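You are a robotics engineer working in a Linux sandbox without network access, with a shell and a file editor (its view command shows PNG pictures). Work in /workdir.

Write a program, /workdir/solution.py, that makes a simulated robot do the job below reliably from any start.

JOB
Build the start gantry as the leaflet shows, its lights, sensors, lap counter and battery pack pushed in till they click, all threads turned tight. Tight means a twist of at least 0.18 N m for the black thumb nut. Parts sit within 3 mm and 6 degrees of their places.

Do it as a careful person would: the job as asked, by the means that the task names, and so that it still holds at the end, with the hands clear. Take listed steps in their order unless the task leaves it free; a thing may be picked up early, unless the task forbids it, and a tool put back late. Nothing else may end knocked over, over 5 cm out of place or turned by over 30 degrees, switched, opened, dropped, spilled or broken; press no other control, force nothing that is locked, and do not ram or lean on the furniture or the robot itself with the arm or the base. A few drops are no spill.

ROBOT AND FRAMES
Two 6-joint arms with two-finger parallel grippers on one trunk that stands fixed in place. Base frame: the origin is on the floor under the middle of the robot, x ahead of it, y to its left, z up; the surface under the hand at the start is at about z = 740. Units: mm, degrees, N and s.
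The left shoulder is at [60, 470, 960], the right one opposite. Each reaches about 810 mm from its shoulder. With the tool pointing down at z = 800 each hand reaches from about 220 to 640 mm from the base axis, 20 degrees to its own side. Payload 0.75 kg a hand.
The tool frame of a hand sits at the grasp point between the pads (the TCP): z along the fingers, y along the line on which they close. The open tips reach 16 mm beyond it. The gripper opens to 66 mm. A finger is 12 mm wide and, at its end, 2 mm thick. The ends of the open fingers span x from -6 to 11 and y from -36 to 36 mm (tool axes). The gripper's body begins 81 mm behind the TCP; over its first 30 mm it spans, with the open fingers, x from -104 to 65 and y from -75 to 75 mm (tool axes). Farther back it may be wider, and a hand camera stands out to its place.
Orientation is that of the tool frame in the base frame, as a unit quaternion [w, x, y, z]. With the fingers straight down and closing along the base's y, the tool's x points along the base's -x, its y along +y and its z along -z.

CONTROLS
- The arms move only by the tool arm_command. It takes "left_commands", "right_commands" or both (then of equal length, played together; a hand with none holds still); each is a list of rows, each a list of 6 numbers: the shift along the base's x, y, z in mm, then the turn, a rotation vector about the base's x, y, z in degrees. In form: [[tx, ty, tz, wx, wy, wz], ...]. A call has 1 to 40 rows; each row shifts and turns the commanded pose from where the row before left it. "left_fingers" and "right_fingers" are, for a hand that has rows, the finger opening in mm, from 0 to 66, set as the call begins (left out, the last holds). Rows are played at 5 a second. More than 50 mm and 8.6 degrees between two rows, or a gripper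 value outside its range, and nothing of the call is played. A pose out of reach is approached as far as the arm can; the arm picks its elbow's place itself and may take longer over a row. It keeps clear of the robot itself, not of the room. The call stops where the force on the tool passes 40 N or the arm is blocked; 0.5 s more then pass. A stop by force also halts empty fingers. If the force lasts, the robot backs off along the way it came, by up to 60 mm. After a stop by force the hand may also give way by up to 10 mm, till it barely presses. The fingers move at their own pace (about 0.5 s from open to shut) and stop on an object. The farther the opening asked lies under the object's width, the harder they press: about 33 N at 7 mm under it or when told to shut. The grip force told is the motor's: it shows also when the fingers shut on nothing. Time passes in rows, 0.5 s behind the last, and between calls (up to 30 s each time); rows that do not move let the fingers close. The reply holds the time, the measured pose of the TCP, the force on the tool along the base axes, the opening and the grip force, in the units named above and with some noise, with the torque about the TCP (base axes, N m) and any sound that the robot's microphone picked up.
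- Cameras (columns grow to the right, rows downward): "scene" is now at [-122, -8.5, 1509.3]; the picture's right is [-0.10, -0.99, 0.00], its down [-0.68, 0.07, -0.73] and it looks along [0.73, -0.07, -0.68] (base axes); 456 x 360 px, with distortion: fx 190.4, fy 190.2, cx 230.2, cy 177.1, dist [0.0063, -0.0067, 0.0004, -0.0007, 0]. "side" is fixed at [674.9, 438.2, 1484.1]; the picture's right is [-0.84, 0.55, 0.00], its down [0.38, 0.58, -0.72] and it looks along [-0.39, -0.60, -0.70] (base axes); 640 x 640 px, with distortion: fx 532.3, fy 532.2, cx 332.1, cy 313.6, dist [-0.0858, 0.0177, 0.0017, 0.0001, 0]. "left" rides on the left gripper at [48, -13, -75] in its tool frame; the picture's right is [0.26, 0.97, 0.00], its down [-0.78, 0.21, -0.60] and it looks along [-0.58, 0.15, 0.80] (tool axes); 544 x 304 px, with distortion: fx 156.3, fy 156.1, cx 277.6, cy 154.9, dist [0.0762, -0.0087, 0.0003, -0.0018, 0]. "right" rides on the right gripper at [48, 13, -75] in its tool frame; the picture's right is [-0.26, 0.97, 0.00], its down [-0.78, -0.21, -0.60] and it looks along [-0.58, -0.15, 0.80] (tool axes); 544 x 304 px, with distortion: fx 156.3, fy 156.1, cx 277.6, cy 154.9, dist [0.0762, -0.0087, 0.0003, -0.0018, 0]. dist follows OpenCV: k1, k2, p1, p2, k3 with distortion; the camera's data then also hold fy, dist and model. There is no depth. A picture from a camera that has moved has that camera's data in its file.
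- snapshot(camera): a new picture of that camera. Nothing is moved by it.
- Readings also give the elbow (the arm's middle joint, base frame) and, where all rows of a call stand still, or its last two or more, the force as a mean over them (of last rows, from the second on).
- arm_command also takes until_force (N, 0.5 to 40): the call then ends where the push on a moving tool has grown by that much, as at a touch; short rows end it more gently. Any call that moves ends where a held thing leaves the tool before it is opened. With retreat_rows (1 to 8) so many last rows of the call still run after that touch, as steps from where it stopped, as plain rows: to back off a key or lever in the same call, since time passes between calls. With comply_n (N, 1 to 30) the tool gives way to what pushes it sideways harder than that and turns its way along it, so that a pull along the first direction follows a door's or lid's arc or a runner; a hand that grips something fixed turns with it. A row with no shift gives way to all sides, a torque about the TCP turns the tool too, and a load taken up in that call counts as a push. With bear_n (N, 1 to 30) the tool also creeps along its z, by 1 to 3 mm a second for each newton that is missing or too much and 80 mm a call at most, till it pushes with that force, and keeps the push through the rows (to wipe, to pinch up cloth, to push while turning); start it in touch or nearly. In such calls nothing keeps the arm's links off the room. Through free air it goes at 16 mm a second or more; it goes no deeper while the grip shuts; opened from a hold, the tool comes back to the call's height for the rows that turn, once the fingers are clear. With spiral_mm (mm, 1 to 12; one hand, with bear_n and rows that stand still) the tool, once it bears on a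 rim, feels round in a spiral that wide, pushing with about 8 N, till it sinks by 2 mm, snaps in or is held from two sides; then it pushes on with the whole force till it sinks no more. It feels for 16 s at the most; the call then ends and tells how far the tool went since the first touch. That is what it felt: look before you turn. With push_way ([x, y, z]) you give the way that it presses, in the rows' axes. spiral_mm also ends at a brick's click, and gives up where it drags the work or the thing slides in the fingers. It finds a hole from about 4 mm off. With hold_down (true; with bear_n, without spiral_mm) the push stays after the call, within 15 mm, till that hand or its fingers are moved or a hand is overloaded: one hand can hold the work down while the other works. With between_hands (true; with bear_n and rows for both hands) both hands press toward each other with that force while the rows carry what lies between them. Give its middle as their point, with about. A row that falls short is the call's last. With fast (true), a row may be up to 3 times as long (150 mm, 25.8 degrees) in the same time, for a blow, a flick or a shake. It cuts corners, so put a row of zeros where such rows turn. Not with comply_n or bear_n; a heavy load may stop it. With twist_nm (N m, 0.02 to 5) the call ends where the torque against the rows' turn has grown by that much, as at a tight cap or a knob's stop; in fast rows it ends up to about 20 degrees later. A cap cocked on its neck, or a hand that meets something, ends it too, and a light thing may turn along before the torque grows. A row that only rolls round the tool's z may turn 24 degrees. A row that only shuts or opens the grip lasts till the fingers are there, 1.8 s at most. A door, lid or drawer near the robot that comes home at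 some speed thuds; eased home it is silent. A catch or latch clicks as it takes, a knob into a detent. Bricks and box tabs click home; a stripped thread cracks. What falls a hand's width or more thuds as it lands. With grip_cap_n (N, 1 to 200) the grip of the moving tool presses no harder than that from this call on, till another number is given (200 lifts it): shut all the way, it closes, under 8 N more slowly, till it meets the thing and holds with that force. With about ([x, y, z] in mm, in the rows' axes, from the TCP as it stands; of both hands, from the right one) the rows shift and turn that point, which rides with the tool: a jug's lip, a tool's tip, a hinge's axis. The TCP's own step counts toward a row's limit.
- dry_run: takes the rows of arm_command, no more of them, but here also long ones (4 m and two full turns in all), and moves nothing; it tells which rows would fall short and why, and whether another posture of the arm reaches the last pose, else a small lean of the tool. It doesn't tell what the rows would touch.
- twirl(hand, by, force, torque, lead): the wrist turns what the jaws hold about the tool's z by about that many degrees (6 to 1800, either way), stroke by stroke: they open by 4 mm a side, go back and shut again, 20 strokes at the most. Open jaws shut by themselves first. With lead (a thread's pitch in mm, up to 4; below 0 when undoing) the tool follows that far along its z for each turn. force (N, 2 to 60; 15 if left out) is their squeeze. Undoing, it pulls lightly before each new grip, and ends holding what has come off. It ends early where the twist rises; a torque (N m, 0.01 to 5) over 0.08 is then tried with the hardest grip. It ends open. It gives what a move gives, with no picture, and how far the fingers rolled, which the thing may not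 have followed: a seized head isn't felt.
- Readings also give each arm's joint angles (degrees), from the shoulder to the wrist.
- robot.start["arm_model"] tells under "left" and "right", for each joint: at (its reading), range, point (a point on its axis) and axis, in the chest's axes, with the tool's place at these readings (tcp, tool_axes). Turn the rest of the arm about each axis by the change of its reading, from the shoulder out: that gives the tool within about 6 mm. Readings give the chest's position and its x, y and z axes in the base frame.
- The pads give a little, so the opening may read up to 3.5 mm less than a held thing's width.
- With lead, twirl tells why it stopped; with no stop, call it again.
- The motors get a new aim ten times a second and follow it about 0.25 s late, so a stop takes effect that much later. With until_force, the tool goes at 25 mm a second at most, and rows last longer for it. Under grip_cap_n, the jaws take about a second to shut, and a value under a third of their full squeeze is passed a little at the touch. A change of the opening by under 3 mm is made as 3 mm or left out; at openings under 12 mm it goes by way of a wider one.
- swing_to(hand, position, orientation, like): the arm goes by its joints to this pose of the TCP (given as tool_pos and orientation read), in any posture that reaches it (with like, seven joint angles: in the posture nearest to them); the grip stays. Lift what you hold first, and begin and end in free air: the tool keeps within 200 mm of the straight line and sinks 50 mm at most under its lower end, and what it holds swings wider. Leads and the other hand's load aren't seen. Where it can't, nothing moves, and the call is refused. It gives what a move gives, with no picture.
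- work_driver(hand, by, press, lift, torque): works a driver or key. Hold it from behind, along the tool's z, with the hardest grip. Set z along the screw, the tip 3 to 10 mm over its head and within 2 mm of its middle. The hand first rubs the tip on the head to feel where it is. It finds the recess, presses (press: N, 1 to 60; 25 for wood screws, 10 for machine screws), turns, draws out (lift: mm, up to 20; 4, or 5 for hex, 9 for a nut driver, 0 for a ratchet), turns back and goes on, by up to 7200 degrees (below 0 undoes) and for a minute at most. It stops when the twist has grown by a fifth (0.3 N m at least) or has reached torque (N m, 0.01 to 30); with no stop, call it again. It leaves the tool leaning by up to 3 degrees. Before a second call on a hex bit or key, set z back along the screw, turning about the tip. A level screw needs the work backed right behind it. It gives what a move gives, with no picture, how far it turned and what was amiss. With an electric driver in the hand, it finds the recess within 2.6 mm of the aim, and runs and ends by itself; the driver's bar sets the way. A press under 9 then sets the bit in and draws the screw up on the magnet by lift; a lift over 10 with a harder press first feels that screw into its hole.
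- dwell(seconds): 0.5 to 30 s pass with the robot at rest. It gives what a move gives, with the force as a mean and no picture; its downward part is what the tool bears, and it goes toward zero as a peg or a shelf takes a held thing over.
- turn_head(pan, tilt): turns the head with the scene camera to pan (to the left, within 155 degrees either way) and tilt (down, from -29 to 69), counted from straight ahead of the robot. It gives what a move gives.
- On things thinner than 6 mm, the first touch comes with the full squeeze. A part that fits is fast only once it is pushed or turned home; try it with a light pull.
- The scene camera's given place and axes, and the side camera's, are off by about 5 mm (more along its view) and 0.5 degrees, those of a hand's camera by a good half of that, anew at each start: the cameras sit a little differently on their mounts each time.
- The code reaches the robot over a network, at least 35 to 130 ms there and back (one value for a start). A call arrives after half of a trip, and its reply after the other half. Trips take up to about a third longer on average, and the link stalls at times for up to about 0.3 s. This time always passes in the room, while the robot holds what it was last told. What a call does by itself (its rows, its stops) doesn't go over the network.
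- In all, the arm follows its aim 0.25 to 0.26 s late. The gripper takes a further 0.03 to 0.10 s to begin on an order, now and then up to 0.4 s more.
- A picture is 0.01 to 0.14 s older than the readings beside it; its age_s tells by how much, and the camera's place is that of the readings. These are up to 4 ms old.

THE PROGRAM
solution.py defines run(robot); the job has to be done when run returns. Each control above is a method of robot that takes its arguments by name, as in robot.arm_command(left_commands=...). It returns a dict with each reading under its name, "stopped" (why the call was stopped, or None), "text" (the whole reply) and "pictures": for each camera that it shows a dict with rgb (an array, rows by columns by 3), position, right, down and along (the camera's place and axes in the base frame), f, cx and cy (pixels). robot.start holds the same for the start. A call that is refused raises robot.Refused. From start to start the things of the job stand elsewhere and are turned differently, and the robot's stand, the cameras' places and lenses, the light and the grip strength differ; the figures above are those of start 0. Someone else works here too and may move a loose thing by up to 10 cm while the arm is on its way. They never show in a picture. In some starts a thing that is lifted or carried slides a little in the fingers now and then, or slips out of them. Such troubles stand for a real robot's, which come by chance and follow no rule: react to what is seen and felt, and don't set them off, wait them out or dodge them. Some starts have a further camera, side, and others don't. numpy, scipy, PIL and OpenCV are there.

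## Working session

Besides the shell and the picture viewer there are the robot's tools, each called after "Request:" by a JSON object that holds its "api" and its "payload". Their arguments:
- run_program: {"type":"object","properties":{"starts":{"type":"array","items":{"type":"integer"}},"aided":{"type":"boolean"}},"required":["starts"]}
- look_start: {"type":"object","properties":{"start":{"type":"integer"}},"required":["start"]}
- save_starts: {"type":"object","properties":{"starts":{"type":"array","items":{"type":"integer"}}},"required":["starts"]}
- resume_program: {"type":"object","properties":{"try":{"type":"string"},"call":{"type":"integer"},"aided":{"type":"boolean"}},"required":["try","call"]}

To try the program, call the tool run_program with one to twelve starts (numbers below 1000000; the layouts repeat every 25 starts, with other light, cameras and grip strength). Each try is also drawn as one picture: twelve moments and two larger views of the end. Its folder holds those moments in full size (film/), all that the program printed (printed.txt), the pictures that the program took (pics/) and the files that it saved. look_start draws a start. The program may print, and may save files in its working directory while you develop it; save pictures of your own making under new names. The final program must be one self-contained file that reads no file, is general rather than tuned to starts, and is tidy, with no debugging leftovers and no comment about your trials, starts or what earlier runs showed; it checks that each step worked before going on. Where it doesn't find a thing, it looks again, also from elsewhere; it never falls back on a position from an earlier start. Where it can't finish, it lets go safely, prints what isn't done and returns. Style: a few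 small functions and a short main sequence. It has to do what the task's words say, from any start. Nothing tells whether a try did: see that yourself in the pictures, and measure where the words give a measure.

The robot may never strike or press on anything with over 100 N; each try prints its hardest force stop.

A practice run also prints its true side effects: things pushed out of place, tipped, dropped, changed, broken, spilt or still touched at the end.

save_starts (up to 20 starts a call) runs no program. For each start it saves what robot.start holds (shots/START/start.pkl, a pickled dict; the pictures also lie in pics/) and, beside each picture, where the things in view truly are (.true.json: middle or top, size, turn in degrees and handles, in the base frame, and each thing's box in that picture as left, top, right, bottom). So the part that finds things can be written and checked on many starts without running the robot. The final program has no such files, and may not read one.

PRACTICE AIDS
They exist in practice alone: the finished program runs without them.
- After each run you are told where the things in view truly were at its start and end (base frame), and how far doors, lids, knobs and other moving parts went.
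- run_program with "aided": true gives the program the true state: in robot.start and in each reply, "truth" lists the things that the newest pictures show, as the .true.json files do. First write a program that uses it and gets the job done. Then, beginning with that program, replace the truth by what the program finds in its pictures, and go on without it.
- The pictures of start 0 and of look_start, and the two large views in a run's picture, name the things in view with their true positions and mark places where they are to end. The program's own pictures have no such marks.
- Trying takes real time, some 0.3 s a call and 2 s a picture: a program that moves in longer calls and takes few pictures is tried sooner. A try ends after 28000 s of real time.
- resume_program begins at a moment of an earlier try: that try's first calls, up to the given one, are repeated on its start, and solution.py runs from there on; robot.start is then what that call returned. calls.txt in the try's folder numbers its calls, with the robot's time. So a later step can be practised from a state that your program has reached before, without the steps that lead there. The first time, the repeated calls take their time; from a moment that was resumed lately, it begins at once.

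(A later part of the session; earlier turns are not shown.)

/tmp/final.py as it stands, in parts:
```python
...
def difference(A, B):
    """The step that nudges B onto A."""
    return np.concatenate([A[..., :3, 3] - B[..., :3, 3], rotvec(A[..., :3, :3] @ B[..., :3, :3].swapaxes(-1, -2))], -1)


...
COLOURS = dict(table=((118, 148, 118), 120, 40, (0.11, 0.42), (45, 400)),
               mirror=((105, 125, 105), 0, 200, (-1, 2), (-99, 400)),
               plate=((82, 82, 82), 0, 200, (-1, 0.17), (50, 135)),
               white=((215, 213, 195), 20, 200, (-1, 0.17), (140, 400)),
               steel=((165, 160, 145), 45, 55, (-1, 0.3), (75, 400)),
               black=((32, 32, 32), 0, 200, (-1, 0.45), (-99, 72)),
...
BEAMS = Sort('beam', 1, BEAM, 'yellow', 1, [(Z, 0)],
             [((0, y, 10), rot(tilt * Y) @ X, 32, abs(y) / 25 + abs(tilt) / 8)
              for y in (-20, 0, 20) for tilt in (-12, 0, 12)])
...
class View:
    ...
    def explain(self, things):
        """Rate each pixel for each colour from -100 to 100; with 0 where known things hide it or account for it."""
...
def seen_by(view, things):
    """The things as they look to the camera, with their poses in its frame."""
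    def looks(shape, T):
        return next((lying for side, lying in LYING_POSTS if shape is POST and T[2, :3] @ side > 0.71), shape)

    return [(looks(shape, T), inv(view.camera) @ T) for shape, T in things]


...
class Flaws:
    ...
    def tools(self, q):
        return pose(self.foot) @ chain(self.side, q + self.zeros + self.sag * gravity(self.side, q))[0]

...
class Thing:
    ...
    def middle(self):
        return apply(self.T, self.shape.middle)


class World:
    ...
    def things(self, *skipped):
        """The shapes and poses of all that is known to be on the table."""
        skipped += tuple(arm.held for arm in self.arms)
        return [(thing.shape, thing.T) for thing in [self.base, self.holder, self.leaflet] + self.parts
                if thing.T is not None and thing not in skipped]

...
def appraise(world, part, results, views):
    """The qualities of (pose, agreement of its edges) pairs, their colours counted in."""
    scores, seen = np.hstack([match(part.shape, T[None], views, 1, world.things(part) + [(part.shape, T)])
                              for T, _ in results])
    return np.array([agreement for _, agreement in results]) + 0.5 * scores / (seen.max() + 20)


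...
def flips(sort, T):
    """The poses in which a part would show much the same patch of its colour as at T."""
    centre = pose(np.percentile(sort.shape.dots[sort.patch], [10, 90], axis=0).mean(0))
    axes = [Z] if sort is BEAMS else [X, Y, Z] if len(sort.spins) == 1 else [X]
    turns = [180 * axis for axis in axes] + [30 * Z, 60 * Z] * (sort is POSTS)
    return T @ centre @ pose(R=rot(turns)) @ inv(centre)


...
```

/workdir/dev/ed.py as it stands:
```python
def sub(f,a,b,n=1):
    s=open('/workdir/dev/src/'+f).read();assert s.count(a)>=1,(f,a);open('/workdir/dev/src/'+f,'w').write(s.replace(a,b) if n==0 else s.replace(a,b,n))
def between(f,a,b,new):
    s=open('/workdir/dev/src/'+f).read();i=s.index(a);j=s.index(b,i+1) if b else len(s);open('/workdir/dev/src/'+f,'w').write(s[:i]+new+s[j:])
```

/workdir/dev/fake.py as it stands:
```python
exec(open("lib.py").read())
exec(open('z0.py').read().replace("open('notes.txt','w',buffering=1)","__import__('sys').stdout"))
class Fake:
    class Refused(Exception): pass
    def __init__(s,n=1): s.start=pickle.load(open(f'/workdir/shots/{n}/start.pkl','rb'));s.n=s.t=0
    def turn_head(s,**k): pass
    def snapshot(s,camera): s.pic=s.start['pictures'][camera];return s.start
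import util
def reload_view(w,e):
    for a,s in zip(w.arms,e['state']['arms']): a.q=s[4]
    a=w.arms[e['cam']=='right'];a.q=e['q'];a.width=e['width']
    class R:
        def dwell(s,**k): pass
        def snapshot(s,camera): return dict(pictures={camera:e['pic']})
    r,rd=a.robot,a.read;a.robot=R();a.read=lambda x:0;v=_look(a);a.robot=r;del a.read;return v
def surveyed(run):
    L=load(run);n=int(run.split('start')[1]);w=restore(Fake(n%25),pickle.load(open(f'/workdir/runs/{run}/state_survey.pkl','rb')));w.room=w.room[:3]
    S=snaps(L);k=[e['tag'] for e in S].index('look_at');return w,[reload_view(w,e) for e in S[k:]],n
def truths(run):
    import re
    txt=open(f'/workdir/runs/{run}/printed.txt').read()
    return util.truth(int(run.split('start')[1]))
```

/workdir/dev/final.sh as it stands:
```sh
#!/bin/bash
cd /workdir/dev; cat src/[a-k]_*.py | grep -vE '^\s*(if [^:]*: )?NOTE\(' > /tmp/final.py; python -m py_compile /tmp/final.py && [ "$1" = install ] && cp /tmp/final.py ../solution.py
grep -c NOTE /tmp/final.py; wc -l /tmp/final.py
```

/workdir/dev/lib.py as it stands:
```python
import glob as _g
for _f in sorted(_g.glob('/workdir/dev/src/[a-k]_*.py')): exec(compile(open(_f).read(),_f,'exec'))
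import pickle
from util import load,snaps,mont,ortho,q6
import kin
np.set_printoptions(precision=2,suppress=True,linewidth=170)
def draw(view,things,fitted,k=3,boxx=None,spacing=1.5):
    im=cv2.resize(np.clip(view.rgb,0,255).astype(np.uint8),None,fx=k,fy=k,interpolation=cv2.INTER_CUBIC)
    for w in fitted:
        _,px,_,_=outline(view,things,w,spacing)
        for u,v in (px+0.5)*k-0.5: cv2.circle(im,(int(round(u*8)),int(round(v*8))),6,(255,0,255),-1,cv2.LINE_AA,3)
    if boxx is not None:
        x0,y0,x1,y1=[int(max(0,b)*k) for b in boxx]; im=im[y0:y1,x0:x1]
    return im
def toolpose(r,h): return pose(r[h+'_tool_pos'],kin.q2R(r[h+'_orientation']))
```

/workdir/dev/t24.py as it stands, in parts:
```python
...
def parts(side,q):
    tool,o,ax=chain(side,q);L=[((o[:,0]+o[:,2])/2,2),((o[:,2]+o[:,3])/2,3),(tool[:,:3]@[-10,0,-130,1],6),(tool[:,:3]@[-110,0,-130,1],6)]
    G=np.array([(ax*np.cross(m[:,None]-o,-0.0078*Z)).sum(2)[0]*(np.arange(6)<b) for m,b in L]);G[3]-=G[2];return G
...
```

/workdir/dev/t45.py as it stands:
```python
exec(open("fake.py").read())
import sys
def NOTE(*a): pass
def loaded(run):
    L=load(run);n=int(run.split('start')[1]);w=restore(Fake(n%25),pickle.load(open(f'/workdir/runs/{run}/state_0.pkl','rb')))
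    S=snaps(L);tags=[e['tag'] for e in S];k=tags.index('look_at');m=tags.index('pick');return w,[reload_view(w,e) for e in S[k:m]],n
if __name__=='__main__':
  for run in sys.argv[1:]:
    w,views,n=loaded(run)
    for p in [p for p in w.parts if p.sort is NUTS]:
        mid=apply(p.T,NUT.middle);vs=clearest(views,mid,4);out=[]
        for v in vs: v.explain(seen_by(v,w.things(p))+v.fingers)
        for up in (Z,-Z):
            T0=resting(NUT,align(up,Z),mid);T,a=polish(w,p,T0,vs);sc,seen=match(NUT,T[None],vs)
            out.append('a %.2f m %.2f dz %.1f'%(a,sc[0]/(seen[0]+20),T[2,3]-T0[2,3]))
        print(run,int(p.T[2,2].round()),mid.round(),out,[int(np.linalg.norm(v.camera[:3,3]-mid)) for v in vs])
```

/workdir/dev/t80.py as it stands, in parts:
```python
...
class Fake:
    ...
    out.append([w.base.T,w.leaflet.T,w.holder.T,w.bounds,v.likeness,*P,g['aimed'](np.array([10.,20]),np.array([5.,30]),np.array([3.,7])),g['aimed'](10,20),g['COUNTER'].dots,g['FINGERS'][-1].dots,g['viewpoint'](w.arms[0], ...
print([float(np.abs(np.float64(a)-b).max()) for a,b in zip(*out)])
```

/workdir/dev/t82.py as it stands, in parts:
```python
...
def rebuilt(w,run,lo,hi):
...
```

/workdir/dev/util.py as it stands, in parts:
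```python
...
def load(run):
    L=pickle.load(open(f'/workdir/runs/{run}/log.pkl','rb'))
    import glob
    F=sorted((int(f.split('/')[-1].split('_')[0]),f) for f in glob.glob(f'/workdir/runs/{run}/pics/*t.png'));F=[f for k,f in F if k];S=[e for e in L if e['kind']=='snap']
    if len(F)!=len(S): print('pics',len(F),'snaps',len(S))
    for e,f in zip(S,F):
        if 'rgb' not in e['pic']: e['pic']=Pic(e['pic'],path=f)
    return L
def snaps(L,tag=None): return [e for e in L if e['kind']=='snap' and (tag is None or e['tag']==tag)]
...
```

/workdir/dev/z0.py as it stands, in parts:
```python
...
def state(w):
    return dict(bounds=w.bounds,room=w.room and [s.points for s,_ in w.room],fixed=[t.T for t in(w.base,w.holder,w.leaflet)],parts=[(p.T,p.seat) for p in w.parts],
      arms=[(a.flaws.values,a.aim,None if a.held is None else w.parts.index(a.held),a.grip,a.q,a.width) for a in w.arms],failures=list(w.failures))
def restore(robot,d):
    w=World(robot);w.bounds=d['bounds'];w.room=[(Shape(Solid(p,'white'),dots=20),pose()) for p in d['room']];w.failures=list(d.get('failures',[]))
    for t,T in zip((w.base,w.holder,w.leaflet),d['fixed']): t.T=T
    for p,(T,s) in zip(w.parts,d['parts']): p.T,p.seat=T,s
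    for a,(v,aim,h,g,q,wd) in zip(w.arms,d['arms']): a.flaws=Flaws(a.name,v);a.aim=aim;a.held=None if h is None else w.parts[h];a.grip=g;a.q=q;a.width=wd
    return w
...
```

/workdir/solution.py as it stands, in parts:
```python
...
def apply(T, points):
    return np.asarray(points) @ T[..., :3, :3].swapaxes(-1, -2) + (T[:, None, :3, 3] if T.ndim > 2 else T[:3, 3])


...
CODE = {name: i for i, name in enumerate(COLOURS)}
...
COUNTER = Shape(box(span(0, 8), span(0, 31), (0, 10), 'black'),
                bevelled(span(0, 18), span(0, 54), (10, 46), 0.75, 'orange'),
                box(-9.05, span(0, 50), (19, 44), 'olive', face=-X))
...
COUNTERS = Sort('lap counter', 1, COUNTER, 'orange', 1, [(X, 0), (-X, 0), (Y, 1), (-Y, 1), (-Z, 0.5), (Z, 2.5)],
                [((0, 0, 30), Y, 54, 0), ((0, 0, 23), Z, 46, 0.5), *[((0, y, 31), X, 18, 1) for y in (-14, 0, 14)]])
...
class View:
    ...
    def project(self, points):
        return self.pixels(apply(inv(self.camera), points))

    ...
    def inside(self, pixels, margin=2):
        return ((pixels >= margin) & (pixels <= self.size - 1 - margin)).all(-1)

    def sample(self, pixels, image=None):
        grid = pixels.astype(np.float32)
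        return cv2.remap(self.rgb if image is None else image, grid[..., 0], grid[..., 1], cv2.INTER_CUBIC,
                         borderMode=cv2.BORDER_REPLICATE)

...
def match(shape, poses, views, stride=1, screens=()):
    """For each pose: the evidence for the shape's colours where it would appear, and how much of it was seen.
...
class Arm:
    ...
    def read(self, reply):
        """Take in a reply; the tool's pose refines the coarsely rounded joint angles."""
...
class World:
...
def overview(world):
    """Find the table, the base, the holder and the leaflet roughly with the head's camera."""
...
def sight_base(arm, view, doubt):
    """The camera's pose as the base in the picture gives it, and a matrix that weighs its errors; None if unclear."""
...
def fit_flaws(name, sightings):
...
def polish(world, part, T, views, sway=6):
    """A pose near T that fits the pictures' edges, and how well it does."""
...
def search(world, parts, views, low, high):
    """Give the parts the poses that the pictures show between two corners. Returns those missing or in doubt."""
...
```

View /tmp/h356.png

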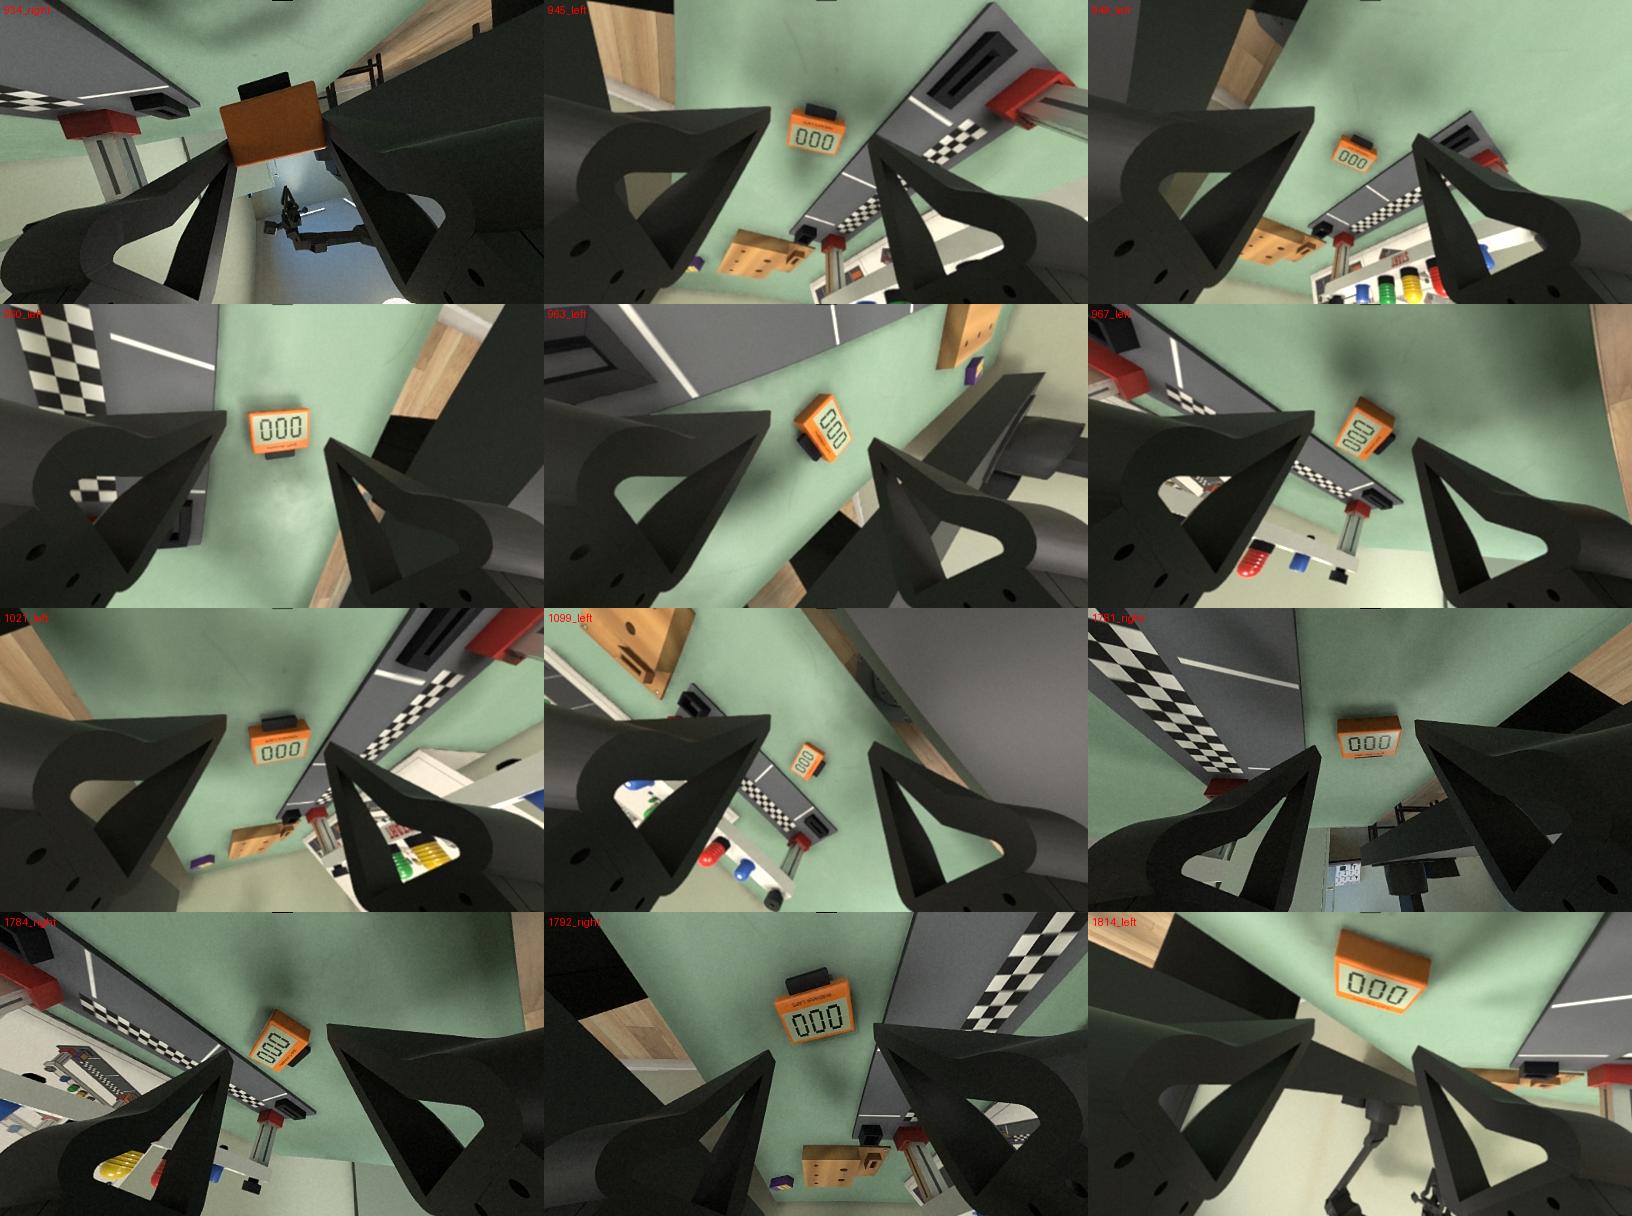

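```bash
cd /workdir/dev; sed -n 86,109p ../solution.py; sed -n '/^def pick/,/^def pinched/p' ../solution.py; cat > t87.py <<'E'
exec(open("t82.py").read().split("d=pickle.load")[0])
RUN='040_start356'
N=sorted((int(os.path.basename(f).split('_')[0]),os.path.basename(f).split('_')[1][:-5]) for f in glob.glob(f'/workdir/runs/{RUN}/pics/*.json'));N=[x for x in N if x[0]]
class R:
    def turn_head(s,**k): pass
    def snapshot(s,camera):
        f=f'/workdir/runs/{RUN}/pics/%03d_scene'%N[0][0];p=json.load(open(f+'.json'));p['rgb']=cv2.imread(f+'.png')[:,:,::-1].copy();return dict(pictures=dict(scene=p))
w=World(Fake(6))
if os.path.exists('/tmp/s356.pkl'):
    d,tabs=pickle.load(open('/tmp/s356.pkl','rb'));w=restore(Fake(6),d)
    for a,t in zip(w.arms,tabs): a.table=t
else:
    w.robot=R();overview(w)
    for a,ns in zip(w.arms,[N[1:7],N[7:13]]):
        S=[]
        for n,c in ns:
            for v in rebuilt(w,RUN,n,n):
                s=sight_base(a,v,[1,0.5,0.3,0][min(len(S),3)])
                if s: S.append((v.q,*s));a.flaws=fit_flaws(a.name,S)
        print(ns,len(S),a.table)
    pickle.dump((state(w),[a.table for a in w.arms]),open('/tmp/s356.pkl','wb'))
P=[p for p in w.parts if p.sort is COUNTERS][0]
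for lo,hi in [(945,967),(1781,1792)]:
    V=rebuilt(w,RUN,lo,hi);near=np.array([345,0,750.]);search(w,[P],V,near-150,near+150);print(P.quality,P.T is not None and P.middle)
    if P.T is None: continue
    for v in V:
        c=apply(P.T,[[-9,y,z] for y in (-23,-7,7,23) for z in (21,42)]);px=v.project(c)
        if v.inside(px).all():
            rgb=np.median(v.sample(px[None])[0],0);u,vv=px.round().astype(int).T
            o=v.project(apply(P.T,[[-9,y,z] for y in (-20,20) for z in (13,15)]));rgo=np.median(v.sample(o[None])[0],0);uo,vo=o.round().astype(int).T
            sc,seen=match(COUNTER,P.T[None],[v])
            print(v.n,v.table.round(),'display',rgb.round(),cv2.cvtColor(rgb[None,None],cv2.COLOR_RGB2HSV)[0,0],v.likeness[CODE['olive'],vv,u].mean(),'orange',cv2.cvtColor(rgo[None,None],cv2.COLOR_RGB2HSV)[0,0],v.likeness[CODE['orange'],vo,uo].mean(),'match %.2f'%(sc[0]/seen[0]),'edges %.2f'%polish(w,P,P.T,[v])[1])
E
python3 t87.py
```

```text
# ---------------------------------------------------------------- shapes
# Every thing is a list of convex solids of one colour each.

# name: typical red, green and blue; hue and its tolerance; the ranges of saturation and of brightness
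COLOURS = dict(table=((118, 148, 118), 120, 40, (0.11, 0.42), (45, 400)),
               mirror=((105, 125, 105), 0, 200, (-1, 2), (-99, 400)),
               plate=((82, 82, 82), 0, 200, (-1, 0.17), (50, 135)),
               white=((215, 213, 195), 20, 200, (-1, 0.17), (140, 400)),
               steel=((165, 160, 145), 45, 55, (-1, 0.3), (75, 400)),
               black=((32, 32, 32), 0, 200, (-1, 0.45), (-99, 72)),
               coal=((40, 42, 41), 0, 200, (-1, 2), (-99, 130)),
               pit=((35, 32, 28), 0, 200, (-1, 2), (-99, 85)),
               hand=((25, 25, 22), 0, 200, (-1, 2), (-99, 50)),
               red=((165, 42, 33), 2, 12, (0.45, 2), (35, 400)),
               orange=((205, 110, 40), 23, 8, (0.64, 2), (50, 400)),
               wood=((150, 115, 68), 35, 10, (0.33, 0.7), (40, 400)),
               yellow=((200, 165, 35), 48, 10, (0.5, 2), (50, 400)),
               olive=((75, 88, 62), 85, 35, (0.15, 0.5), (30, 150)),
               green=((38, 135, 58), 133, 25, (0.46, 2), (30, 400)),
               blue=((42, 80, 150), 218, 22, (0.35, 2), (35, 400)),
               purple=((85, 42, 115), 275, 30, (0.28, 2), (25, 400)))
CODE = {name: i for i, name in enumerate(COLOURS)}
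def pick(arm, part, grip, width):
    """Take the part with that grip, after a last look at it."""
    world, sort = arm.world, part.sort
    part.T = best_spin(arm, part, part.T, grip, width)
    take_turn(arm)
    arm.fingers(min(width + 24, 66), 1)
    approach(arm, part.T @ inv(grip), 45)
    view = look(arm)
    view.explain(seen_by(view, world.things(part)) + view.fingers)
    T, agreement = polish(world, part, part.T, [view], 2.5)
    quality = appraise(world, part, [(T, agreement)], [view])[0]
    T = min(T @ sort.spins, key=lambda spun: np.abs(spun - part.T)[:3, :3].sum())
    if quality < max(0.65 - 0.12 * part.losses, 0.25):
        raise Lost(part)
    part.T, tool = T, T @ inv(grip)
    world.failures.append(tool)
    arm.fingers(width + SLACK, 1)
    stages = raised(arm, tool, np.array([[24], [12], [0]]))
    settle(arm, stages[0])
    for start, end in zip(stages, stages[1:]):
        sink(arm, start, end)
        if np.linalg.norm(difference(end, arm.tool)[:3]) > 6.5:
            raise Lost(part)
    arm.fingers(0, 5)
    if abs(arm.width + 1 - width) > 3.5:
        arm.fingers(width + SLACK)
        raise Lost(part)
    world.failures.pop()
    arm.held, arm.grip = part, pinched(inv(arm.tool) @ part.T, grip)
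    glide(arm, raised(arm, arm.tool, 45), 8)


def pinched(found, planned):
[(12, 'left'), (16, 'left'), (21, 'left'), (26, 'left'), (32, 'left'), (37, 'left')] 6 [159.94 187.01 153.04]
[(43, 'right'), (46, 'right'), (51, 'right'), (57, 'right'), (62, 'right'), (67, 'right')] 6 [116.65 140.07 114.18]
    locate lap counter 4 [0.7, -0.0, 0.0, -0.2, -0.1, 0.2, 0.3, 0.5] [-0.0, 0.0, -0.2, -0.1, 0.2, 0.3, 0.5]
    locate lap counter 4 [0.1, -0.1, -0.1, -0.1, -0.2, -0.2, -0.2, -0.1] [-0.1, -0.1, -0.2, -0.2, -0.2, -0.1]
  found lap counter [(0.74, 0, 328, -26, 748), (0.13, 0, 324, -10, 748)]
0.7420609962597804 [328.07 -26.13 748.25]
945 [148. 173. 140.] display [153. 146. 106.] [ 51.16   0.31 153.12] -16.875 orange [ 25.9    0.77 185.86] 100.0 match 0.54 edges 0.88
949 [155. 182. 148.] display [154. 142. 105.] [ 44.72   0.32 153.96] -31.875 orange [ 26.04   0.77 187.44] 100.0 match 0.54 edges 0.67
953 [189. 219. 182.] display [159. 160. 115.] [ 61.26   0.28 160.01] -34.375 orange [ 38.71   0.72 159.18] -36.0 match 0.12 edges 0.55
957 [178. 206. 170.] display [157. 148. 110.] [ 48.72   0.3  157.23] -45.25 orange [ 29.32   0.72 167.63] 41.0 match 0.08 edges 0.71
960 [161. 186. 155.] display [164. 175. 135.] [ 76.87   0.23 175.45] -34.375 orange [ 26.94   0.63 186.75] 88.0 match -0.41 edges 0.74
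963 [164. 191. 157.] display [172. 173. 128.] [ 60.24   0.26 172.52] -26.0 orange [ 33.5    0.76 182.26] -25.0 match 0.07 edges 0.79
967 [162. 189. 155.] display [143. 144. 106.] [ 61.42   0.26 144.22] 1.0 orange [ 27.13   0.79 165.82] 100.0 match 0.53 edges 0.78
    locate lap counter 4 [0.7, 0.7, -0.0, -0.1, -0.2, 0.4, 0.3, 0.7] [0.7, 0.7, -0.0, -0.1, -0.2, 0.4, 0.3]
    locate lap counter 4 [0.7, 0.7, 0.2, 0.7, -0.0, 0.3, 0.4, 0.7] [0.2, 0.7, -0.0, 0.3, 0.4, 0.7]
    locate lap counter 1 [0.2, 0.0, 0.1, 0.0, -0.0, -0.1, -0.3, -0.2] [0.0, 0.0, -0.0, -0.1, -0.3, -0.2]
    locate lap counter 4 [0.2, 0.7, -0.0, 0.4, -0.1, 0.4, 0.3, 0.7] [0.2, 0.7, -0.0, 0.4, -0.1, 0.4, 0.3]
  found lap counter [(0.7, 0, 329, -26, 750), (0.7, 0, 329, -26, 750), (0.17, 0, 292, -50, 749), (0.7, 0, 329, -26, 750)]
0.704827151328655 [328.82 -25.82 749.58]
1781 [114. 136. 113.] display [167. 153. 120.] [ 41.9    0.28 166.69] -43.5 orange [ 27.8    0.57 192.78] -38.75 match -0.18 edges 0.82
1784 [120. 145. 119.] display [171. 162. 113.] [ 51.17   0.34 170.89] -77.125 orange [ 27.42   0.81 222.04] 98.5 match 0.18 edges 0.80
1787 [107. 128. 104.] display [145. 148. 104.] [ 63.87   0.3  148.21] -18.625 orange [ 26.72   0.82 174.63] 100.0 match 0.50 edges 0.75
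1792 [103. 124. 100.] display [147. 156. 117.] [ 73.18   0.25 155.97] -24.375 orange [ 24.98   0.8  202.95] 100.0 match 0.39 edges 0.94
```

```bash
cd /workdir/dev; cat > t88.py <<'E'
exec(open("t87.py").read().split("for lo,hi in")[0])
def NOTE(*a): pass
OPT=[{},dict(olive=((75,88,62),75,37,(0.15,0.5),(30,200))),dict(olive=((75,88,62),75,37,(0.15,0.5),(30,200)),orange=((205,110,40),24.5,9.5,(0.64,2),(50,400)))]
C0=dict(COLOURS)
for lo,hi in [(945,945),(949,957),(972,1016),(1081,1125),(1129,1177),(1226,1270)]:
    out=[]
    for o in OPT:
        COLOURS.update(C0);COLOURS.update(o)
        V=rebuilt(w,RUN,lo,hi)
        if lo==945:
            P.T=None;search(w,[P],rebuilt(w,RUN,945,967),np.array([200,-150,0]),np.array([500,150,0]));v=V[0];v.explain(v.fingers)
            T,a=polish(w,P,P.T,[v],2.5);out.append('pick %.2f'%appraise(w,P,[(T,a)],[v])[0]);continue
        search(w,[P],V,np.array([200,-150,0]),np.array([500,150,0]));out.append('%.2f %s'%(P.quality,P.T is not None and (P.middle.round().tolist(),P.T[2,0].round(1))))
    print(lo,hi,out,flush=True)
E
cat > t89.py <<'E'
exec(open("fake.py").read())
import sys
def NOTE(*a): pass
OPT=[{},dict(olive=((75,88,62),75,37,(0.15,0.5),(30,200))),dict(olive=((75,88,62),75,37,(0.15,0.5),(30,200)),orange=((205,110,40),24.5,9.5,(0.64,2),(50,400)))]
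C0=dict(COLOURS)
for run in sys.argv[1:]:
    S=snaps(load(run));n=int(run.split('start')[1]);out=[]
    w=restore(Fake(n%25),S[-1]['state']);k=[p.sort is COUNTERS for p in w.parts].index(True);P=w.parts[k]
    for a in w.arms:
        e=next(e for e in S if e['cam']==a.name);reload_view(w,e)
    tabs=[a.table for a in w.arms]
    for e in S:
        if e['tag']!='pick': continue
        T=e['state']['parts'][k][0]
        if e['state']['parts'][k][1] is not None: continue
        w=restore(Fake(n%25),e['state']);P=w.parts[k]
        for a,t in zip(w.arms,tabs): a.table=t
        a=w.arms[e['cam']=='right']
        if np.linalg.norm(a.flaws.tools(e['q'][None])[0][:3,3]-P.middle)>62: continue
        r=[];res=None
        for o in OPT:
            COLOURS.update(C0);COLOURS.update(o);v=reload_view(w,e);v.explain(seen_by(v,w.things(P))+v.fingers)
            res=res or [polish(w,P,P.T,[v],2.5),polish(w,P,flips(COUNTERS,P.T)[2],[v],2.5)];q=appraise(w,P,res,[v]);r.append('%.2f/%.2f'%tuple(q))
        out.append(('up ' if P.T[2,0]<-0.5 else 'dn ' if P.T[2,0]>0.5 else 'sd ')+' '.join(r))
    print(run[9:],' | '.join(out),flush=True)
E
(timeout 200 python3 t88.py > /tmp/a.txt 2>&1 & timeout 200 python3 t89.py $(ls ../runs | grep -E "^03[34]") > /tmp/b.txt 2>&1; wait); sed 's/np.float64//g' /tmp/a.txt /tmp/b.txt
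```

```text
945 945 ['pick 1.18', 'pick 1.25', 'pick 1.26']
949 957 ['0.78 ([328.0, -26.0, 748.0], (-1.0))', '0.89 ([328.0, -26.0, 748.0], (-1.0))', '0.92 ([328.0, -26.0, 748.0], (-1.0))']
972 1016 ['0.71 ([329.0, -26.0, 749.0], (-1.0))', '0.91 ([329.0, -26.0, 749.0], (-1.0))', '0.96 ([329.0, -26.0, 749.0], (-1.0))']
1081 1125 ['0.00 False', '0.91 ([328.0, -27.0, 749.0], (-1.0))', '0.95 ([328.0, -27.0, 749.0], (-1.0))']
1129 1177 ['0.00 False', '0.45 ([329.0, -26.0, 747.0], (-1.0))', '0.50 ([329.0, -26.0, 747.0], (-1.0))']
1226 1270 ['0.62 ([328.0, -27.0, 749.0], (-1.0))', '0.90 ([328.0, -27.0, 749.0], (-1.0))', '0.93 ([328.0, -27.0, 749.0], (-1.0))']
300 dn 1.32/0.64 1.32/0.64 1.32/0.65 | sd 1.19/0.81 1.20/0.81 1.21/0.85
301 sd 0.91/1.07 0.91/1.07 0.91/1.08
302 sd 1.21/1.01 1.21/1.02 1.21/1.02 | sd 1.28/1.10 1.28/1.10 1.28/1.11
303 dn 0.54/0.36 0.54/0.60 0.55/0.61 | dn 0.53/0.32 0.51/0.44 0.55/0.45 | dn 0.52/0.37 0.53/0.79 0.54/0.80
304 
305 sd 1.24/1.21 1.29/1.21 1.29/1.22 | sd 1.24/1.11 1.26/1.10 1.26/1.11
306 dn 1.31/0.63 1.31/0.63 1.31/0.63 | sd 1.25/1.12 1.25/1.12 1.26/1.13
307 dn 1.27/0.62 1.27/0.62 1.27/0.62 | dn 1.04/0.43 1.04/0.43 1.15/0.60 | sd 0.94/0.78 0.94/0.78 0.95/0.79
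308 dn 1.32/0.79 1.32/0.79 1.33/0.80 | sd 1.21/0.88 1.21/0.90 1.22/0.90
309 dn 1.25/0.59 1.25/0.59 1.25/0.59 | sd 1.27/1.12 1.28/1.12 1.28/1.12
310 dn 1.28/0.64 1.28/0.64 1.28/0.64 | dn 1.05/0.53 1.05/0.53 1.07/0.62 | sd 1.27/1.11 1.27/1.11 1.29/1.13
311 
312 sd 1.09/1.10 1.09/1.10 1.09/1.10 | sd 1.23/1.11 1.23/1.11 1.23/1.12
313 dn 1.31/0.68 1.31/0.68 1.31/0.68 | sd 1.23/1.07 1.25/1.07 1.25/1.07
314 dn 1.31/0.53 1.31/0.53 1.31/0.53 | sd -0.20/-0.30 -0.26/-0.30 -0.26/-0.30 | dn 1.24/0.61 1.24/0.61 1.29/0.72
315 dn 1.37/0.69 1.37/0.69 1.37/0.69 | dn 1.19/0.51 1.19/0.51 1.21/0.60 | sd 1.26/1.12 1.27/1.11 1.27/1.12
316 dn 1.23/0.53 1.23/0.53 1.23/0.54 | sd -0.18/-0.44 -0.25/-0.44 -0.25/-0.44 | dn 1.11/0.50 1.11/0.50 1.16/0.59
317 dn 1.26/0.56 1.26/0.56 1.26/0.56 | dn 1.00/0.40 1.00/0.40 1.06/0.54 | sd 1.25/1.10 1.25/1.10 1.26/1.12
318 dn 1.27/0.60 1.27/0.60 1.27/0.60 | sd -0.19/-0.42 -0.24/-0.42 -0.24/-0.42 | dn 1.20/0.52 1.20/0.52 1.24/0.68 | sd 1.22/1.06 1.22/1.07 1.23/1.08
319 dn 1.29/0.62 1.29/0.62 1.29/0.62
320 dn 1.32/0.69 1.32/0.69 1.32/0.70
329 dn 1.32/0.75 1.32/0.75 1.32/0.75 | sd 1.27/1.08 1.28/1.08 1.28/1.08
335 dn 1.21/0.47 1.21/0.47 1.24/0.57 | sd 1.25/1.11 1.27/1.10 1.29/1.11
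336 dn 0.98/0.48 0.98/0.48 0.98/0.49 | dn 1.11/0.38 1.11/0.38 1.23/0.57 | sd 1.29/1.12 1.28/1.13 1.30/1.15
```

```bash
cd /workdir/dev; cp -r src src_v3; f=$(basename $(grep -l "olive=((75" src/*.py)); python3 - "$f" <<'E'
import sys
from ed import *
sub(sys.argv[1],"olive=((75, 88, 62), 85, 35, (0.15, 0.5), (30, 150))","olive=((75, 88, 62), 75, 37, (0.15, 0.5), (30, 200))")
E
diff -r src_v3 src; cat > t90.py <<'E'
exec(open("t45.py").read().split("if __name__")[0])
for run in sys.argv[1:]:
    w,V,n=loaded(run);P=[p for p in w.parts if p.sort is COUNTERS][0];T0=P.T
    for p in w.parts:
        if p.sort is not BEAMS: p.T=None
    low,high=w.bounds-[[45],[0]];d=search(w,[P],V,low,high)
    print(run[9:],'%.2f'%P.quality,'doubt'*len(d),None if P.T is None else np.round(difference(P.T,T0)).astype(int).tolist(),'up%.1f'%T0[2,0],flush=True)
E
(timeout 240 python3 t90.py $(ls ../runs | grep -E "^033") > /tmp/a.txt 2>&1 & timeout 240 python3 t90.py $(ls ../runs | grep -E "^034") > /tmp/b.txt 2>&1; wait); cat /tmp/a.txt /tmp/b.txt
```

```text
diff -r src_v3/b_shapes.py src/b_shapes.py
20c20
<                olive=((75, 88, 62), 85, 35, (0.15, 0.5), (30, 150)),
---
>                olive=((75, 88, 62), 75, 37, (0.15, 0.5), (30, 200)),
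300 1.11  [0, 0, -2, 0, -1, 0] up1.0
301 0.98  [0, 0, 0, 0, 0, 0] up-0.0
302 0.89  [0, 0, 0, 0, 0, 0] up-0.0
303 1.09  [0, 0, 0, 0, 0, 0] up1.0
304 1.14  [0, 0, 0, 0, 0, 0] up1.0
305 1.07  [0, 0, 0, 0, 0, 0] up-0.0
306 1.15  [0, 0, 0, 0, 0, 0] up1.0
307 1.12  [0, 0, 0, 0, 0, 0] up1.0
308 1.21  [0, 0, 0, 0, 0, 0] up1.0
309 1.25  [0, 0, 1, 0, 0, 0] up1.0
310 1.16  [0, 0, 0, -1, 1, 0] up1.0
311 1.16  [0, -1, 0, -3, -2, 0] up1.0
312 1.00  [0, 0, 0, 0, 0, 0] up0.4
313 1.07  [0, 0, 0, 0, 0, 0] up1.0
314 1.16  [0, 0, 0, 0, 0, 0] up1.0
315 1.21  [0, 0, 0, 0, 0, 0] up1.0
316 1.17  [1, 1, 1, -1, 1, 0] up1.0
317 1.24  [0, 0, 0, 0, 0, 0] up1.0
318 1.08  [0, 0, 0, 0, 0, 0] up1.0
319 1.20  [0, 0, 0, 0, 0, 0] up1.0
320 1.22  [0, 0, 0, 0, 0, 0] up1.0
329 1.19  [0, 0, 0, 0, 0, 0] up1.0
335 1.15  [0, 0, 0, -3, 1, -1] up1.0
336 1.20  [0, 0, 0, 0, 0, 0] up1.0
```

```bash
cd /workdir/dev; ./final.sh install; cp ../solution.py final_v4.py; diff final_v3.py final_v4.py
```

```text
0
2018 /tmp/final.py
105c105
<                olive=((75, 88, 62), 85, 35, (0.15, 0.5), (30, 150)),
---
>                olive=((75, 88, 62), 75, 37, (0.15, 0.5), (30, 200)),
```

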